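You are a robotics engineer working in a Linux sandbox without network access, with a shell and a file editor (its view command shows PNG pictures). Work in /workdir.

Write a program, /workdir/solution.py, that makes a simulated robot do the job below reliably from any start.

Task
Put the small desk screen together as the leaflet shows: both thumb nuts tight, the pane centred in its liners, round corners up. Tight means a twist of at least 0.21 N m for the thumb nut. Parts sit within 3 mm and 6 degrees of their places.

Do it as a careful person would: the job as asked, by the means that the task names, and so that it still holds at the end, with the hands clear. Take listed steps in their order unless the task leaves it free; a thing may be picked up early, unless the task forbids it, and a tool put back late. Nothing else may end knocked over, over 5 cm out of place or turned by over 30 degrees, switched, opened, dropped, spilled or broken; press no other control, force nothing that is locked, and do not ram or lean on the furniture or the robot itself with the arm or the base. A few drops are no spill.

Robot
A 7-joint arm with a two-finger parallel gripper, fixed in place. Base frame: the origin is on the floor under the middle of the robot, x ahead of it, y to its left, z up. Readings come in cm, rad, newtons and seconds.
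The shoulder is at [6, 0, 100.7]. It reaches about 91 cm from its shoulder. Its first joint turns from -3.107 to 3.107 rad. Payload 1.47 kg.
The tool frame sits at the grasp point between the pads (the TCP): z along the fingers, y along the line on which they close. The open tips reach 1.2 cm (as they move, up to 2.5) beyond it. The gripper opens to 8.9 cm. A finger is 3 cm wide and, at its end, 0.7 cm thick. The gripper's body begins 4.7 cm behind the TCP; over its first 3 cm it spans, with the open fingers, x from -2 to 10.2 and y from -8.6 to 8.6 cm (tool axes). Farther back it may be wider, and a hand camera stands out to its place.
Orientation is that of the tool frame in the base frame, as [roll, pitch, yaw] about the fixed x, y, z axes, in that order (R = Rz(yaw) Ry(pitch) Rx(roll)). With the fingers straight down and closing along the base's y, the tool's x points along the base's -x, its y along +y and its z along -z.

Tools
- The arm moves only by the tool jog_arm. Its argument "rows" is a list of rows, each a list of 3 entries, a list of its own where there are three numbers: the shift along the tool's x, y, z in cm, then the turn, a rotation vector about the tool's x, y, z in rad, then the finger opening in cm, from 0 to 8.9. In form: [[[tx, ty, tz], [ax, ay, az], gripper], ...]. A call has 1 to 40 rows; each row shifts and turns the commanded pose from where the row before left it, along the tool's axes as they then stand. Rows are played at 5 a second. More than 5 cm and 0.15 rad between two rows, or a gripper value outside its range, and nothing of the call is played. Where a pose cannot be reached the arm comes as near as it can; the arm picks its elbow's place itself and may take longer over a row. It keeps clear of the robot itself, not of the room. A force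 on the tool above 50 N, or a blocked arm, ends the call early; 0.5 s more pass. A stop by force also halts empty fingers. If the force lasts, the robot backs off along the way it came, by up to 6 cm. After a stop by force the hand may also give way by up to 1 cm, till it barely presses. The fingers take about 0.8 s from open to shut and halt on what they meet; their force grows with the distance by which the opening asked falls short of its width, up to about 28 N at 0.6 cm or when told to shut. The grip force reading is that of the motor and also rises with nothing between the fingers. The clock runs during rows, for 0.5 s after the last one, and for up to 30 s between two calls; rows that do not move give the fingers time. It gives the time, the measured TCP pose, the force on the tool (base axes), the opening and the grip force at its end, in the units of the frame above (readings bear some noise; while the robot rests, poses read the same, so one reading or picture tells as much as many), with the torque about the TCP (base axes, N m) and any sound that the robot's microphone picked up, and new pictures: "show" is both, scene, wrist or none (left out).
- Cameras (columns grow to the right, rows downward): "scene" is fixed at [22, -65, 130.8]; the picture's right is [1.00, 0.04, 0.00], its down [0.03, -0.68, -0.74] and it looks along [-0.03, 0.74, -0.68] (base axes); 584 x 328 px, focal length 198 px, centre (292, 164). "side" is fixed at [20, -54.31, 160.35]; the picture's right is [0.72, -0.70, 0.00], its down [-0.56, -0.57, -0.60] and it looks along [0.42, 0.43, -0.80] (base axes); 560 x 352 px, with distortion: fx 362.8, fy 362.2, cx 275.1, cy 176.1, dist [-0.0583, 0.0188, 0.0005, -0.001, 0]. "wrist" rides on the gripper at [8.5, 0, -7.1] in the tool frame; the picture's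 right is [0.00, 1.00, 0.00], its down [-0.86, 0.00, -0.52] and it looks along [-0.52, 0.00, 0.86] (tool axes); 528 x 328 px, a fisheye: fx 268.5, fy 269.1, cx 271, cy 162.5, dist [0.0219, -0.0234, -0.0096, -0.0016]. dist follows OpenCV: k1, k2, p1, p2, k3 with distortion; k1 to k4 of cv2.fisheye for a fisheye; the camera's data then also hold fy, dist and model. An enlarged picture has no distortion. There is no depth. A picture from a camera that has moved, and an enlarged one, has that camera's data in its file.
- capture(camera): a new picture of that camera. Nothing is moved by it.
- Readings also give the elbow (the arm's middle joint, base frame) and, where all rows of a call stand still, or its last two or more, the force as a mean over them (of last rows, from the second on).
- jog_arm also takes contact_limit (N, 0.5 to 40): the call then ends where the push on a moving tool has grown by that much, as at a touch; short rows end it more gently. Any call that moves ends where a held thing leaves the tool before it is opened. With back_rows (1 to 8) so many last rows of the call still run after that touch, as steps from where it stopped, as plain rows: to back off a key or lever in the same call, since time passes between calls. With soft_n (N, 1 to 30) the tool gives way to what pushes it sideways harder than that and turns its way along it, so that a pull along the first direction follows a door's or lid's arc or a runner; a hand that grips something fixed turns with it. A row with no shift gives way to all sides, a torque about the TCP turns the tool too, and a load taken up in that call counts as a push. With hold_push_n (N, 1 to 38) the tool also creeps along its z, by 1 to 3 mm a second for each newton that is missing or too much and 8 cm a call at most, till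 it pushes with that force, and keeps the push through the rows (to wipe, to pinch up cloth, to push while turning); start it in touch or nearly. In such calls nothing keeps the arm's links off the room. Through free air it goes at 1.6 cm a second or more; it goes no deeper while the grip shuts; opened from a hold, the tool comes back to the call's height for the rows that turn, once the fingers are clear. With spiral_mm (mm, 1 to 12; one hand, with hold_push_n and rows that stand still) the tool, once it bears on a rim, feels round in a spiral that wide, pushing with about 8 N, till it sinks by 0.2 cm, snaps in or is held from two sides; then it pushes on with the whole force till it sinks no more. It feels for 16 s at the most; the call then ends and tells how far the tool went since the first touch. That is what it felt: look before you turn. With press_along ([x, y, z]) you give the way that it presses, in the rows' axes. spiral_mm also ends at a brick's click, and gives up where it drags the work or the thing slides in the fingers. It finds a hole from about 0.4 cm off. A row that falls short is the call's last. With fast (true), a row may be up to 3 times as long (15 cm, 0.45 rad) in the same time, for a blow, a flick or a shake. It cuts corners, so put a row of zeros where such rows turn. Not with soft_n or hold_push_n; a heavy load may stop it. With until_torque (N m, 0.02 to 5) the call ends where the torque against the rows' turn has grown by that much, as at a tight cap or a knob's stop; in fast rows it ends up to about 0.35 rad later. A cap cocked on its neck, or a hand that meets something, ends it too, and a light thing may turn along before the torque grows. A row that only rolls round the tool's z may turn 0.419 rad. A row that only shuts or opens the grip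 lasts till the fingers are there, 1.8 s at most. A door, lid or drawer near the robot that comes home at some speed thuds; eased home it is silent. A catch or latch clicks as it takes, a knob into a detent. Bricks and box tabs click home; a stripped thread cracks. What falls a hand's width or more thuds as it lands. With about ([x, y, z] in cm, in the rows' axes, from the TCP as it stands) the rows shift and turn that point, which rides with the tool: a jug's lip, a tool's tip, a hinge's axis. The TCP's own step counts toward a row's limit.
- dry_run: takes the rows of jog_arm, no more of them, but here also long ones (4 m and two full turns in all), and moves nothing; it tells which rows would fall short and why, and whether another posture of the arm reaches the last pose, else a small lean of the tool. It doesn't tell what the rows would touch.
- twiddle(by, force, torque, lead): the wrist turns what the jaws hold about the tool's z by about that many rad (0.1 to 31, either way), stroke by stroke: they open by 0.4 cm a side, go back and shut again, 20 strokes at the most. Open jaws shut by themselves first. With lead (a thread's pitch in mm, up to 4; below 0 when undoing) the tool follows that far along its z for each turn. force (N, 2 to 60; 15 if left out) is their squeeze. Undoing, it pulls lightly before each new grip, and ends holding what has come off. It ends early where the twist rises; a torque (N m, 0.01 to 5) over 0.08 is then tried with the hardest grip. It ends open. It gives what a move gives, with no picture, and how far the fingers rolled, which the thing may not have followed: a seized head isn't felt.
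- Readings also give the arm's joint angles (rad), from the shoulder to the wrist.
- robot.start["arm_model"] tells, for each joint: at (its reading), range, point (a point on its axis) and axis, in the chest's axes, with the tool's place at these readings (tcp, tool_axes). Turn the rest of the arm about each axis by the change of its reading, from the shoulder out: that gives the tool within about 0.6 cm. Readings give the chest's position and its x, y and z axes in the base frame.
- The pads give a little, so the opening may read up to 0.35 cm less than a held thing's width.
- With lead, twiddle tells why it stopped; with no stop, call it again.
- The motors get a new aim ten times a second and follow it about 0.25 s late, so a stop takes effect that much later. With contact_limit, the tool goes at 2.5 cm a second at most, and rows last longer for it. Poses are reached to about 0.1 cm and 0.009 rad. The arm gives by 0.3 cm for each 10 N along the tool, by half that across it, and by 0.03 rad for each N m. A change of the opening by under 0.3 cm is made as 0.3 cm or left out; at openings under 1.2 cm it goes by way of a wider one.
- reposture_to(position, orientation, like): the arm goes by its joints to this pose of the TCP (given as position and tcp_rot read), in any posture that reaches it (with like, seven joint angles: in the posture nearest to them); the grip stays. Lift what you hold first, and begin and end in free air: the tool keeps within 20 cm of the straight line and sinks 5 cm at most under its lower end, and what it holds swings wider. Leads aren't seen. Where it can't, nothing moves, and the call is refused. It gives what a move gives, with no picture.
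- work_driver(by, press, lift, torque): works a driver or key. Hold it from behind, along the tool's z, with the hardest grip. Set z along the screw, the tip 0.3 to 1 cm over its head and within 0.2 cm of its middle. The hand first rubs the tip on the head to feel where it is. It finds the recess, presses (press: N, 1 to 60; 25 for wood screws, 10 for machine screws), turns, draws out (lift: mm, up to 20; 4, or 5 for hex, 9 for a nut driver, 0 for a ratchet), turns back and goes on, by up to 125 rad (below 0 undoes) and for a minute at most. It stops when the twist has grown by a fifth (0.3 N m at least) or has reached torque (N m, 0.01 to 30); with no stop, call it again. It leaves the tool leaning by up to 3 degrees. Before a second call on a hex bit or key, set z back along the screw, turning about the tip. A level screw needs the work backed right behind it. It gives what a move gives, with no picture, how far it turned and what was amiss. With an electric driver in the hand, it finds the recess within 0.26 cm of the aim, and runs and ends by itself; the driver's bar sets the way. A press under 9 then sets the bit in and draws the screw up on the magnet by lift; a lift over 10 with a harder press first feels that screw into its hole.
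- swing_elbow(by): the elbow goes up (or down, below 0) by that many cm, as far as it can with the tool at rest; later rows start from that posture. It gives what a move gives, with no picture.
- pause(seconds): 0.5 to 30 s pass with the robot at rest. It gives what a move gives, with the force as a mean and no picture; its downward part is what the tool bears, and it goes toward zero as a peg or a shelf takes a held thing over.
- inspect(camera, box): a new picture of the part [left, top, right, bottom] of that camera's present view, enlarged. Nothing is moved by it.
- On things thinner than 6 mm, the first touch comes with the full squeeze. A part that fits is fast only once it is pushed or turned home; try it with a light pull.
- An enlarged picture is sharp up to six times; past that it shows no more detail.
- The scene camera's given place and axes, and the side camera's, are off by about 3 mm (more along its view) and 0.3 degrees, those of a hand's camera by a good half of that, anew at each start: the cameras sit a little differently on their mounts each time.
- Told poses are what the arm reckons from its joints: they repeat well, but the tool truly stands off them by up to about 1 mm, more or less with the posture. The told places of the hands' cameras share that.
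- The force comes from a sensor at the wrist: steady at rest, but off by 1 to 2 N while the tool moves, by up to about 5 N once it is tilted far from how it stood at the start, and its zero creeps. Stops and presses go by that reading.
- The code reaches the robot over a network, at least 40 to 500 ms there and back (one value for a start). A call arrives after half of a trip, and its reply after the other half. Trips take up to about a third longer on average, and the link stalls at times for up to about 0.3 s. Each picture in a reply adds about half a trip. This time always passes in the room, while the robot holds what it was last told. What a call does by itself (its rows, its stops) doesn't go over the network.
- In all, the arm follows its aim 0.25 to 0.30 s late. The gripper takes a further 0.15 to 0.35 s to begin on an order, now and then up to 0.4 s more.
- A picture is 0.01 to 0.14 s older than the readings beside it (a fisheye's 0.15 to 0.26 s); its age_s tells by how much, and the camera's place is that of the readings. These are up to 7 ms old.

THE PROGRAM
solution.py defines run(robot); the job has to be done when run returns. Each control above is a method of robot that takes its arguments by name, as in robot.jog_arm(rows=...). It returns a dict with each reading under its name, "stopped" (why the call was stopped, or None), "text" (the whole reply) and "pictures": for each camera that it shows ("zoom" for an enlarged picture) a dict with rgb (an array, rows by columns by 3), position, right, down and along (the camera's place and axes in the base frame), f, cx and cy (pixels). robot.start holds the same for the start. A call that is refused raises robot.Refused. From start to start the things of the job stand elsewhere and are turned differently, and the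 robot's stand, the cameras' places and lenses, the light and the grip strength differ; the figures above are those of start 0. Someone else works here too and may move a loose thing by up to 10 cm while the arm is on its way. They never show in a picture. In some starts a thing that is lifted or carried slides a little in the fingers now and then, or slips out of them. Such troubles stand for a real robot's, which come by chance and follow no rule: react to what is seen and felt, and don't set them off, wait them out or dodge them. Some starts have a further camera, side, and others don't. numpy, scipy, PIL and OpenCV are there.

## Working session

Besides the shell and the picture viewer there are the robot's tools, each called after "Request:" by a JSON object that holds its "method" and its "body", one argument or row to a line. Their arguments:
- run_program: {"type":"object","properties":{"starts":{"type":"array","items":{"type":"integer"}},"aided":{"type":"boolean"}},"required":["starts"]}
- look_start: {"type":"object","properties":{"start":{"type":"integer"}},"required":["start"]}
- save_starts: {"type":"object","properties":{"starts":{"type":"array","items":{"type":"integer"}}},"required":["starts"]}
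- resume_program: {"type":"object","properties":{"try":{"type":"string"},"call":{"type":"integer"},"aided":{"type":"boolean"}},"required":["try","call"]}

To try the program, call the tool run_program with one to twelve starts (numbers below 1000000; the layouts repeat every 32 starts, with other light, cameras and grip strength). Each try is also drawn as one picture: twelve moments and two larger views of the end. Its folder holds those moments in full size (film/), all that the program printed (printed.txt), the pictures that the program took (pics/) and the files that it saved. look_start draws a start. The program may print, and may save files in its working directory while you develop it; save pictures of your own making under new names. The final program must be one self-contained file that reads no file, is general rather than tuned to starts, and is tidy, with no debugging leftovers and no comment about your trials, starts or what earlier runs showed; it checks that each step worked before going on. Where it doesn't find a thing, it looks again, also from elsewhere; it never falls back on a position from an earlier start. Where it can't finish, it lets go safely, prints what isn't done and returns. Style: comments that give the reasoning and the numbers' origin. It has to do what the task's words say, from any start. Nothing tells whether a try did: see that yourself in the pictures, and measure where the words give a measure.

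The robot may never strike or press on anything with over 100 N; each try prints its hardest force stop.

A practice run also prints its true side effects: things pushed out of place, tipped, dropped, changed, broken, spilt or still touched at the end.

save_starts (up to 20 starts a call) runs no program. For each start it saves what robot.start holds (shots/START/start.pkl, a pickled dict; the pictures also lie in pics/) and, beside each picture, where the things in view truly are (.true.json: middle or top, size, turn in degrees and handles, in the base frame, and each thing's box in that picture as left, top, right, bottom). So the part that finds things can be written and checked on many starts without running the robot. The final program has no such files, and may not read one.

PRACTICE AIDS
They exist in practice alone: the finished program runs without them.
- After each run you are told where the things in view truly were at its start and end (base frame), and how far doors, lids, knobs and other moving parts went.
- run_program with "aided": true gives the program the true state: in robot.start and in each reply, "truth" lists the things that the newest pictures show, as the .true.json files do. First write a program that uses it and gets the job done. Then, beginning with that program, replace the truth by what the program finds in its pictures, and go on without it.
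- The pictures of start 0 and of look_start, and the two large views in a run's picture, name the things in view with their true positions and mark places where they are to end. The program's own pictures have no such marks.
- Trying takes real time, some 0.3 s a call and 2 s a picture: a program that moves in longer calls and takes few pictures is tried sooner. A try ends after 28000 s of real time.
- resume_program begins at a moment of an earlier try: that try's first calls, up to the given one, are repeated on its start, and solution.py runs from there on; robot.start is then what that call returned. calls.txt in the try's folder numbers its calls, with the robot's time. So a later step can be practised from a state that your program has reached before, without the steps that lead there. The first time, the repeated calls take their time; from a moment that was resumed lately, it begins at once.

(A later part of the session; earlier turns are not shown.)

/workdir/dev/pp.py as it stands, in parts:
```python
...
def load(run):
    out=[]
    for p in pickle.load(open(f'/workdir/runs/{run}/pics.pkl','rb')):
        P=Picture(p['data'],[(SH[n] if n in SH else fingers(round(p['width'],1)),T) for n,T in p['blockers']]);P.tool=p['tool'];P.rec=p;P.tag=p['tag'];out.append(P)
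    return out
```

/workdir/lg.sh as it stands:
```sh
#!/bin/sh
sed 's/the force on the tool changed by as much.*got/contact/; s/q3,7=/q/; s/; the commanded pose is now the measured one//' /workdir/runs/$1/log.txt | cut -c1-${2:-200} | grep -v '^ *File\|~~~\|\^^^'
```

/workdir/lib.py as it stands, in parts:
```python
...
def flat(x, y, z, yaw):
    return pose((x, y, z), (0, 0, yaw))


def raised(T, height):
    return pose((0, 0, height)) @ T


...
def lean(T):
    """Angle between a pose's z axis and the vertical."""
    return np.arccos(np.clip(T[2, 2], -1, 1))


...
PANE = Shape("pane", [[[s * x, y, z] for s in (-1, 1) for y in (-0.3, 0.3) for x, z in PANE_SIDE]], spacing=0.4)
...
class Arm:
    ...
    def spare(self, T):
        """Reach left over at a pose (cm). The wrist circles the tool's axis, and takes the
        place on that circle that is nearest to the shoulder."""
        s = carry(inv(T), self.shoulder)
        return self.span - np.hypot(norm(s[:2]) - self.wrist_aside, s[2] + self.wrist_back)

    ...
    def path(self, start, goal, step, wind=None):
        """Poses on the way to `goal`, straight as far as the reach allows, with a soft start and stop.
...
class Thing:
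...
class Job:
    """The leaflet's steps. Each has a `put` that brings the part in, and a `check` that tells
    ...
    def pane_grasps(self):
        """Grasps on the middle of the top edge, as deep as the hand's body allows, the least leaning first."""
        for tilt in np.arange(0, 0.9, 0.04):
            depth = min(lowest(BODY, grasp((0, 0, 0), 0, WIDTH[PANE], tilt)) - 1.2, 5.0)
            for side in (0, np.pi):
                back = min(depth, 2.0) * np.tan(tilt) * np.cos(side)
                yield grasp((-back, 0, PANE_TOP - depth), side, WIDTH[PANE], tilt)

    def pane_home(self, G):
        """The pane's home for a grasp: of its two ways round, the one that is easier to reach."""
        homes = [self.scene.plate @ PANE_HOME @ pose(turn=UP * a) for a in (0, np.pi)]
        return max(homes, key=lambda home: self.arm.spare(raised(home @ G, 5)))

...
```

View /workdir/v.png

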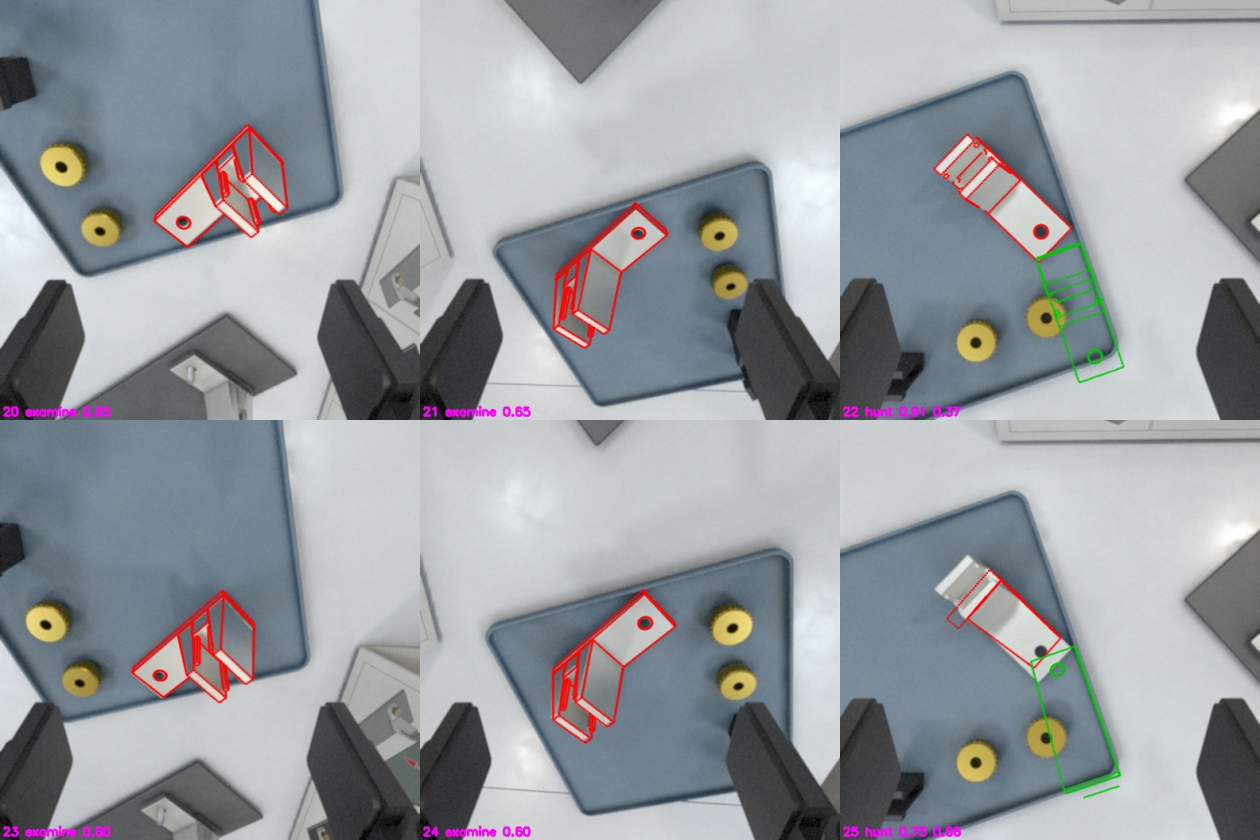

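```bash
cd /workdir && for s in 3 8 0 9 13; do echo "== $s"; grep -o '#[0-9]* [a-z_]* .*q3,7=[-0-9.]*' runs/018_start$s/log.txt | sed 's/ .*q3,7=/:/' | awk -F: '{if($2!=p)printf "%s:%s ",$1,$2;p=$2}'; echo; done; head -30 runs/018_start3/calls.txt | cut -c1-200; grep -h "TOUCH\|at_clamp" runs/018_start{0,1,3,9,10,13,14}/log.txt | grep -A1 "n 1[0-9][0-9][0-9]" | grep TOUCH
```

```text
== 3
#14:0.6 #82:-1.9 #96:-2.1 #108:-1.6 #111:-1.7 #122:-1.6 #127:-1.7 #138:-1.8 #149:-2.2 #154:-2.0 #156:-2.1 #158:-2.0 #192:-1.9 #213:-1.7 #227:-2.3 #232:-2.1 #240:-2.0 #242:-2.1 #274:-2.0 #279:-1.8 #288:-2.2 #301:-1.8 #304:-1.9 #309:-2.0 #321:-1.7 #356:-1.8 #366:-1.7 #369:-1.8 #375:-2.1 #381:-2.2 #396:-2.5 #402:-1.2 #473:1.6 
== 8
#14:0.2 #17:0.0 #24:0.7 #41:-0.1 #49:0.0 #128:-1.5 #140:-1.6 
== 0
#14:0.1 #24:-1.0 #35:-0.9 #42:0.1 #57:-0.7 #68:-0.4 #82:-0.9 #90:-0.8 #94:-0.7 #108:-0.6 #132:-0.3 #137:-0.0 #146:-0.5 #157:-0.6 #159:-0.5 #199:-0.2 #204:0.1 #218:-0.4 #228:0.2 #242:-0.3 #255:-0.4 #269:-0.2 
== 9
#23:-0.1 #38:-0.0 #48:-1.0 #64:-0.3 #67:-0.4 #78:-0.0 #83:-0.1 #86:-0.2 #88:-0.0 #92:0.1 #128:0.4 #133:0.1 #147:-0.6 #149:-0.5 #157:-0.6 #195:-0.4 #200:0.1 #214:0.5 #221:0.4 #232:0.1 #251:-0.3 #265:0.1 #283:-0.3 #297:-0.8 
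== 13
#16:0.1 #25:0.2 #39:-0.4 #62:-0.3 #68:0.2 #82:-0.3 #97:-0.1 #111:-0.8 #113:-0.7 #119:-0.6 #159:-0.3 #164:0.1 #178:-0.4 #183:-0.3 #186:-0.4 #208:-0.5 #228:-0.4 #230:-0.3 #232:-0.2 #237:0.1 #251:-0.5 #256:-0.4 #266:0.1 #280:-0.3 #296:-0.4 #309:-0.3 #325:-0.2 
1 7.6 s jog_arm
2 7.7 s capture
3 13.4 s jog_arm
4 13.5 s inspect
5 17.5 s jog_arm
6 17.6 s inspect
7 23.0 s jog_arm
8 23.1 s capture
9 26.2 s jog_arm
10 26.3 s inspect
11 30.9 s jog_arm
12 31.0 s inspect
13 42.3 s jog_arm
14 43.3 s jog_arm
15 43.4 s inspect
16 45.1 s jog_arm
17 48.4 s jog_arm
18 48.5 s inspect
19 55.2 s jog_arm
20 55.3 s inspect
21 72.0 s jog_arm
22 72.0 s inspect
23 78.6 s jog_arm
24 78.7 s inspect
25 85.4 s jog_arm
26 85.5 s inspect
27 110.7 s jog_arm
28 110.8 s inspect
29 117.7 s jog_arm
30 117.8 s inspect
TOUCH left 0.03 [ 0.  -0.1  0.9]
TOUCH left 3.63 [-0.3  0.3 -0.1]
TOUCH left 3.73 [ 0.1 -0.3  0.6]
TOUCH left 3.51 [-0.9  0.  -0.1]
TOUCH left 0.08 [-0.3  0.2  0.4]
TOUCH left -0.1 [-0.2  0.   1.4]
TOUCH left 3.75 [-0.3  0.   0.7]
TOUCH left 3.7 [-0.1  0.2  0.3]
TOUCH left 3.49 [-0.2 -0.1 -0.4]
TOUCH left 0.02 [-1.2  0.5  1.1]
TOUCH left 3.52 [0.  0.3 0.3]
TOUCH left 1.68 [-0.3  0.2  0. ]
TOUCH left 3.41 [-0.3 -0.4  0. ]
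TOUCH left 3.5 [-0.3 -0.1  0.4]
TOUCH left 1.56 [ 1.4  1.2 -0.2]
```

```bash
cd /workdir && for s in 0 1 3 9 10 13 14; do echo "== $s"; ./lg.sh 018_start$s 170 | awk '/FIT.*held liner/||/in hand/&&l||/at_clamp/&&l&&(n++%2)||/TOUCH|SPIRAL|PLACED/&&l{print} /FIT.* liner liner/{if(++c>2)l=1} /FIT.*pane pane/{l=0}' | cut -c1-110; done | head -150
```

```text
== 0
FIT 41 held liner [61.86, 17.12, 75.38] yaw 70.5 lean 0.7 share 0.97 n 126
   in hand change [-0.01  0.07  0.06] [-0.77 -0.18  0.06]
FIT 43 at_clamp clamp [59.7, -14.23, 75.77] yaw -64.9 lean 0.2 share 0.81 n 1181
FIT 44 held liner [66.39, -14.58, 83.51] yaw -65.0 lean 0.8 share 0.87 n 127
   in hand change [ 0.08 -0.03 -0.09] [-0.3   0.24 -0.13]
TOUCH left 0.03 [ 0.  -0.1  0.9]
   PLACED off [-0.05, -0.04, -0.03] yaw -0.1 lean 0.3
FIT 47 held liner [61.92, 22.19, 75.4] yaw 102.4 lean 0.8 share 0.93 n 128
   in hand change [-0.08  0.18  0.08] [ 0.11 -0.13 -0.08]
FIT 49 at_clamp clamp [68.21, -32.29, 75.77] yaw -64.4 lean 0.2 share 0.78 n 952
FIT 50 held liner [72.98, -31.93, 83.22] yaw -64.7 lean 1.7 share 0.89 n 135
   in hand change [ 0.09 -0.   -0.35] [-0.18 -1.59  0.19]
TOUCH left -0.02 [ 0.1 -0.1  0.9]
   PLACED off [-0.02, 0.04, 0.0] yaw -0.1 lean 0.2
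== 1
FIT 41 held liner [57.99, 23.12, 75.62] yaw 70.7 lean 0.6 share 0.98 n 125
   in hand change [0.13 0.05 0.12] [-0.28 -0.33  0.05]
FIT 43 at_clamp clamp [70.49, -27.25, 75.9] yaw 77.1 lean 0.4 share 0.66 n 1228
FIT 44 held liner [64.2, -28.78, 83.8] yaw 76.6 lean 1.0 share 0.89 n 125
   in hand change [ 0.02 -0.03 -0.06] [-0.37  0.78 -0.15]
TOUCH left 3.63 [-0.3  0.3 -0.1]
TOUCH left 3.62 [-0.2  0.1  0.3]
SPIRAL left [0.01 0.07 0.17] [0.07 0.29 0.05]
TOUCH left 0.19 [0.2 0.3 0.9]
   PLACED off [0.07, 0.09, 0.07] yaw 0.5 lean 0.6
FIT 47 held liner [57.84, 28.14, 75.61] yaw 102.6 lean 0.5 share 0.96 n 127
   in hand change [0.11 0.07 0.09] [-0.5  -0.01 -0.12]
FIT 49 at_clamp clamp [75.29, -7.92, 75.9] yaw 76.5 lean 0.3 share 0.62 n 1216
FIT 50 held liner [68.87, -9.36, 83.89] yaw 76.5 lean 0.7 share 0.90 n 124
   in hand change [ 0.01 -0.02 -0.04] [-0.25  0.53 -0.22]
TOUCH left 3.73 [ 0.1 -0.3  0.6]
TOUCH left 3.73 [0.2 0.  0.5]
SPIRAL left [-0.36 -0.15  3.14] [-1.13 -0.35 -0.1 ]
TOUCH left 3.14 [ 0.  -0.2  0.9]
TOUCH left 3.14 [ 0.  -0.2  0.8]
SPIRAL left [-0.26  0.71  1.84] [-2.86 -0.71  0.39]
TOUCH left 1.3 [ 1.1 -0.4 -0.7]
FIT 59 held liner [57.72, 28.47, 75.62] yaw 102.0 lean 0.8 share 0.94 n 118
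   in hand change [0.1  0.16 0.09] [ 0.57 -0.25 -0.2 ]
FIT 61 at_clamp clamp [75.24, -7.86, 76.03] yaw 76.7 lean 0.4 share 0.73 n 1207
FIT 62 held liner [68.77, -9.4, 84.05] yaw 76.3 lean 1.1 share 0.92 n 120
   in hand change [ 0.01  0.02 -0.05] [ 0.17  0.73 -0.12]
TOUCH left 3.51 [-0.9  0.  -0.1]
TOUCH left 3.52 [-0.6 -0.2  0. ]
SPIRAL left [-0.09 -0.    0.03] [-0.21 -0.12 -0.04]
TOUCH left 0.04 [-0.2 -0.4  0.5]
   PLACED off [0.04, 0.06, -0.1] yaw 0.3 lean 0.3
== 3
FIT 80 held liner [58.17, 27.23, 75.66] yaw 105.4 lean 0.4 share 0.98 n 127
   in hand change [-0.19 -0.    0.04] [-0.37 -0.15  0.03]
FIT 82 at_clamp clamp [73.16, -21.8, 75.98] yaw 114.9 lean 0.2 share 0.68 n 1263
FIT 83 held liner [69.6, -27.13, 83.98] yaw 114.7 lean 0.6 share 0.78 n 127
   in hand change [ 0.04 -0.   -0.06] [-0.06  0.55  0.04]
TOUCH left 0.08 [-0.3  0.2  0.4]
   PLACED off [0.04, -0.04, 0.05] yaw -0.0 lean 0.4
FIT 86 held liner [58.37, 22.19, 75.68] yaw 73.3 lean 0.4 share 0.99 n 130
   in hand change [-0.2   0.02  0.04] [-0.38 -0.36  0.1 ]
FIT 106 held liner [59.07, -2.22, 76.07] yaw 164.5 lean 1.1 share 0.79 n 126
   in hand change [-0.03 -0.11  0.06] [-1.01 -0.39  0.25]
FIT 108 at_clamp clamp [64.82, -3.61, 76.04] yaw 114.8 lean 0.1 share 0.78 n 1249
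FIT 109 held liner [60.77, -9.1, 83.78] yaw 113.9 lean 2.7 share 0.81 n 135
   in hand change [ 0.19  0.01 -0.34] [ 0.38 -2.74 -0.67]
TOUCH left -0.1 [-0.2  0.   1.4]
   PLACED off [0.05, 0.05, -0.05] yaw 0.1 lean 0.2
== 9
FIT 41 held liner [59.19, 27.57, 75.45] yaw 102.0 lean 1.0 share 0.95 n 121
   in hand change [0.15 0.21 0.11] [ 0.64 -0.26 -0.35]
FIT 43 at_clamp clamp [68.74, -5.89, 75.69] yaw -104.9 lean 0.2 share 0.84 n 1166
FIT 44 held liner [73.79, -10.37, 83.79] yaw -105.1 lean 0.9 share 0.88 n 124
   in hand change [ 0.01  0.02 -0.04] [0.28 0.9  0.11]
TOUCH left 3.75 [-0.3  0.   0.7]
TOUCH left 3.75 [0.  0.1 0.7]
SPIRAL left [-0.29 -0.25  3.17] [-0.58 -0.06 -0.25]
TOUCH left 3.18 [ 0.4 -0.4  0.7]
TOUCH left 3.18 [ 0.4 -0.3  0.7]
SPIRAL left [-0.23 -0.46  3.14] [ 0.12 -0.54 -0.13]
TOUCH left 3.15 [ 1.  -0.4  1.1]
FIT 52 held liner [59.11, 27.6, 75.45] yaw 102.5 lean 0.7 share 0.97 n 126
   in hand change [0.13 0.14 0.1 ] [ 0.3  -0.2  -0.12]
FIT 54 at_clamp clamp [68.73, -5.91, 75.74] yaw -105.0 lean 0.2 share 0.83 n 1146
FIT 55 held liner [73.76, -10.11, 83.72] yaw -105.1 lean 0.7 share 0.90 n 127
   in hand change [ 0.01 -0.   -0.05] [-0.1   0.81 -0.13]
TOUCH left 3.7 [-0.1  0.2  0.3]
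TOUCH left 3.7 [-0.2  0.2  0.4]
SPIRAL left [-0.28 -0.09  3.12] [-0.46 -0.55 -0.17]
TOUCH left 3.13 [0.  0.3 0. ]
TOUCH left 3.13 [-0.3  0.4  0.4]
SPIRAL left [-0.06  0.17  0.14] [-0.97  0.65  0.12]
TOUCH left 0.15 [0.  0.3 0.1]
   PLACED off [-0.01, -0.07, 0.06] yaw 0.3 lean 0.2
FIT 58 held liner [59.28, 22.54, 75.43] yaw 69.7 lean 1.3 share 0.92 n 117
   in hand change [0.17 0.2  0.11] [ 1.15 -0.25 -0.48]
FIT 60 at_clamp clamp [63.61, -25.2, 75.67] yaw -105.4 lean 0.3 share 0.82 n 1146
FIT 61 held liner [68.54, -29.4, 83.65] yaw -104.9 lean 0.4 share 0.88 n 119
   in hand change [ 0.07  0.02 -0.09] [0.17 0.38 0.08]
TOUCH left 3.49 [-0.2 -0.1 -0.4]
TOUCH left 2.63 [-2.   0.9  1. ]
TOUCH left 0.16 [0.7 0.8 0.9]
   PLACED off [0.01, 0.02, 0.18] yaw 0.6 lean 0.2
== 10
FIT 41 held liner [54.65, 33.01, 75.48] yaw 104.1 lean 0.4 share 0.96 n 124
   in hand change [0.08 0.06 0.02] [-0.3  -0.38  0.04]
FIT 43 at_clamp clamp [63.31, 1.24, 75.8] yaw -128.0 lean 0.4 share 0.84 n 1175
FIT 44 held liner [65.8, -4.81, 83.68] yaw -128.1 lean 0.9 share 0.86 n 125
   in hand change [ 0.02 -0.02 -0.04] [-0.23  0.66 -0.12]
TOUCH left 0.02 [-1.2  0.5  1.1]
   PLACED off [-0.01, -0.02, -0.02] yaw 0.1 lean 0.5
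FIT 47 held liner [54.81, 27.96, 75.48] yaw 72.2 lean 1.2 share 0.96 n 125
   in hand change [ 0.12 -0.08  0.05] [-1.33 -0.42  0.24]
FIT 49 at_clamp clamp [50.95, -14.5, 75.81] yaw -127.8 lean 0.2 share 0.81 n 1168
FIT 50 held liner [53.62, -20.57, 83.67] yaw -127.8 lean 1.0 share 0.89 n 127
   in hand change [ 0.09 -0.06 -0.11] [-0.54  0.38 -0.02]
TOUCH left 3.52 [0.  0.3 0.3]
TOUCH left 3.49 [-0.2  0.  -0.3]
SPIRAL left [-0.08  0.01  0.01] [-0.23 -0.32  0.2 ]
TOUCH left -0.0 [0.1 0.  0.6]
   PLACED off [-0.02, -0.0, 0.02] yaw 0.0 lean 0.4
== 13
FIT 47 held liner [53.71, 34.46, 75.35] yaw 99.5 lean 1.8 share 0.92 n 130
   in hand change [-0.03  0.02  0.11] [ 1.79 -0.37 -0.34]
FIT 49 at_clamp clamp [67.74, -13.53, 75.75] yaw 124.1 lean 0.1 share 0.80 n 1257
FIT 50 held liner [64.87, -19.14, 83.71] yaw 123.4 lean 0.8 share 0.96 n 125
   in hand change [ 0.09  0.06 -0.1 ] [0.64 0.33 0.21]
TOUCH left 1.68 [-0.3  0.2  0. ]
TOUCH left 1.59 [-0.5  0.2  0. ]
SPIRAL left [-0.36 -0.26 -0.04] [0.15 0.76 1.  ]
TOUCH left 0.0 [0.4 0.7 0.5]
   PLACED off [-0.06, 0.4, -0.07] yaw -0.7 lean 0.2
FIT 53 held liner [53.6, 29.32, 75.36] yaw 67.4 lean 1.8 share 0.95 n 129
   in hand change [-0.09  0.02  0.09] [ 1.76 -0.55 -0.47]
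FIT 55 at_clamp clamp [56.75, 2.99, 75.77] yaw 122.4 lean 0.1 share 0.85 n 1288
FIT 56 held liner [53.99, -2.37, 83.64] yaw 123.5 lean 1.3 share 0.93 n 125
   in hand change [ 0.06  0.07 -0.09] [0.68 0.52 0.14]
TOUCH left 3.41 [-0.3 -0.4  0. ]
TOUCH left 3.43 [-0.5 -0.3  0.2]
SPIRAL left [-0.17  0.03 -0.02] [ 0.24 -0.32 -0.43]
TOUCH left -0.0 [0.2 0.  0.7]
   PLACED off [0.01, -0.07, -0.06] yaw 0.4 lean 0.3
== 14
FIT 41 held liner [56.22, 38.33, 75.31] yaw 102.8 lean 1.0 share 0.91 n 116
   in hand change [0.17 0.07 0.1 ] [ 1.11 -0.55 -0.28]
FIT 43 at_clamp clamp [54.87, 5.19, 75.66] yaw -69.6 lean 0.2 share 0.75 n 1188
FIT 44 held liner [61.53, 4.14, 83.64] yaw -69.9 lean 1.3 share 0.78 n 114
   in hand change [ 0.08  0.05 -0.12] [ 0.4   0.64 -0.16]
TOUCH left 3.5 [-0.3 -0.1  0.4]
TOUCH left 3.5 [-0.2 -0.4  0.3]
SPIRAL left [-0.1   0.03  0.12] [ 0.62  0.39 -0.03]
TOUCH left 0.13 [-0.2  0.1  1. ]
   PLACED off [0.02, -0.01, -0.04] yaw 0.1 lean 0.1
```

```bash
cd /workdir && cat > dev/reach.py <<'E'
import sys,json,glob,pickle
sys.path.insert(0,'/workdir')
from lib import *
import lib
lib.log=lambda *a:None
np.set_printoptions(precision=2,suppress=True,linewidth=200)
def truth(s):
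    T={}
    for f in glob.glob(f'/workdir/shots/{s}/**/*.true.json',recursive=True):
        d=json.load(open(f)); d=d if isinstance(d,list) else d.get('things',d)
        for t in d: T.setdefault(t['name'],t)
    return T
class R: pass
def job(s):
    r=R(); r.start=pickle.load(open(f'/workdir/shots/{s}/start.pkl','rb')); j=Job(r); T=truth(s)
    p,q=T['screen foot plate'],T['frosted pane']
    j.scene.plate=flat(*p['centre'][:2],75.2,np.radians(p['yaw'])); j.scene.pane=Thing(PANE,flat(*q['centre'][:2],76.2,np.radians(q['yaw'])))
    return j
if __name__=='__main__':
  for s in range(32):
    j=job(s);a=j.arm;T=j.scene.pane.pose
    rows=[(np.degrees(np.pi-lean(G)),a.spare(T@G),a.spare(raised(T@G,6)),a.spare(j.pane_home(G)@G),a.spare(raised(j.pane_home(G)@G,5))) for G in j.pane_grasps()]
    rows=np.array(rows); ok=rows[:,1:].min(1)>0.7
    best=rows[rows[:,1:].min(1).argmax()]
    print(s,'first',rows[ok][0] if ok.any() else None,'best',best, j.robot.start['position'],j.robot.start['joint angles'][:3])
E
python3 dev/reach.py
```

```text
0 first [20.63  2.53  0.89  8.69  6.97] best [50.42 12.24 10.6  17.45 15.7 ] [41.7, 20.01, 104.1] [1.134, -0.281, -0.548]
1 first [18.33  2.85  1.21  5.92  4.15] best [27.5   5.8   4.12  5.19  3.42] [40.42, -30.3, 99.13] [-0.721, -0.052, -0.002]
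2 first [ 0.    2.39  0.72 13.33 11.44] best [43.54 17.95 16.09 16.33 14.36] [43.82, 1.03, 107.4] [1.389, -0.761, -0.93]
3 first [27.5   2.98  1.45 16.21 14.25] best [50.42 15.28 13.83 21.8  19.85] [42.39, -18.64, 105.49] [-0.778, -0.25, 0.269]
4 first [29.79  2.96  1.36 11.35  9.46] best [50.42 10.4   8.83 11.12  9.39] [43.43, -15.95, 104.73] [-0.777, -0.26, 0.328]
5 first [0.   3.29 1.59 7.78 6.06] best [22.92  8.61  6.77  8.36  6.53] [45.98, 27.22, 102.02] [0.538, 0.019, 0.061]
6 first [ 0.    7.08  5.28 11.91 10.07] best [48.13 20.99 18.98 15.72 13.84] [48.45, -22.39, 100.07] [-0.4, 0.016, -0.087]
7 first [ 0.    7.32  5.51 17.6  15.54] best [32.09 17.21 15.18 17.38 15.22] [38.93, 18.86, 108.69] [1.168, -0.396, -0.517]
8 first [20.63  2.78  1.16 12.39 10.47] best [48.13 13.58 11.94 13.72 11.9 ] [40.29, -22.82, 103.55] [-0.707, -0.229, 0.108]
9 first None best [11.46  2.42  0.8   1.83  0.22] [41.46, 16.58, 101.24] [1.237, -0.387, -0.693]
10 first [ 0.    3.26  1.56 12.97 11.09] best [50.42 23.28 21.39 19.35 17.4 ] [38.91, 4.1, 108.85] [1.332, -0.826, -0.759]
11 first [0.   5.1  3.36 9.94 8.15] best [50.42 15.01 13.17 16.58 14.74] [44.4, -13.09, 105.49] [-1.792, -0.74, 1.051]
12 first [4.58 2.68 1.06 2.68 1.11] best [6.88 3.41 1.76 2.66 1.08] [44.18, 13.79, 99.14] [1.656, -0.599, -1.089]
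13 first [ 0.    4.84  3.1  17.05 15.02] best [50.42 18.09 16.21 29.31 27.  ] [45.68, 9.55, 103.38] [1.59, -0.628, -1.054]
14 first [ 0.    8.34  6.5  12.03 10.18] best [48.13 27.06 24.93 16.01 14.13] [32.42, 41.77, 101.46] [1.004, 0.058, 0.003]
15 first [ 0.    8.14  6.31 12.1  10.25] best [36.67 21.52 19.43 13.62 11.67] [31.06, 42.59, 102.49] [1.038, 0.052, 0.0]
16 first [32.09  2.51  0.83  4.04  2.3 ] best [36.67  3.28  1.62  3.47  1.77] [45.47, -8.68, 101.02] [-1.71, -0.831, 1.107]
17 first [0.   3.48 1.78 7.12 5.42] best [13.75  7.34  5.56  7.01  5.24] [27.73, 39.93, 99.92] [1.072, -0.07, 0.002]
18 first [ 0.    7.55  5.73 11.54  9.71] best [13.75 11.18  9.27 11.24  9.34] [37.69, 10.68, 107.46] [1.175, -0.635, -0.606]
19 first [22.92  2.81  1.14 11.67  9.79] best [50.42  9.99  8.36 14.59 12.81] [38.21, 17.44, 102.29] [1.157, -0.457, -0.552]
20 first [34.38  2.19  0.75  4.17  2.46] best [38.96  4.49  3.07  3.8   2.12] [43.19, -1.49, 105.92] [1.333, -0.819, -0.932]
21 first [4.58 2.46 0.84 7.99 6.29] best [22.92  7.84  6.08  7.76  5.94] [19.51, 34.8, 101.69] [1.14, -0.353, 0.054]
22 first [ 4.58  2.92  1.28 14.19 12.31] best [50.42 13.83 12.08 27.21 25.05] [43.65, 8.53, 104.5] [1.525, -0.7, -0.965]
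23 first [11.46  2.84  1.18  3.76  2.11] best [16.04  3.85  2.14  3.67  1.99] [44.89, -11.31, 101.27] [-1.773, -0.819, 1.105]
24 first [ 0.    9.14  7.27 18.91 16.8 ] best [27.5  16.73 14.66 16.96 14.77] [21.74, 31.37, 109.5] [1.098, -0.426, 0.005]
25 first [ 0.    5.89  4.12 13.59 11.69] best [50.42 26.94 24.93 20.48 18.5 ] [38.31, 13.75, 98.8] [1.267, -0.581, -0.726]
26 first [ 9.17  2.44  0.78 18.89 16.76] best [50.42  9.64  7.96 16.72 14.77] [43.27, -31.27, 105.8] [-0.651, 0.024, -0.049]
27 first [0.   3.68 1.97 8.03 6.31] best [11.46  8.3   6.53  8.19  6.41] [44.7, -14.71, 99.72] [-0.754, -0.218, 0.36]
28 first [0.   4.42 2.69 5.85 4.19] best [32.09 14.58 12.67  6.94  5.18] [45.7, -7.49, 108.89] [-1.703, -0.761, 1.019]
29 first [ 0.    6.94  5.13 14.6  12.66] best [50.42 29.96 27.89 20.11 18.12] [45.88, 5.88, 98.77] [1.58, -0.757, -1.133]
30 first [ 0.    6.6   4.81 14.7  12.75] best [50.42 29.82 27.78 26.66 24.48] [33.47, 13.35, 104.43] [1.073, -0.682, -0.452]
31 first [ 0.    4.74  3.01 10.59  8.79] best [48.13 22.35 20.4  14.4  12.57] [45.32, 9.57, 106.91] [1.632, -0.661, -1.018]
```

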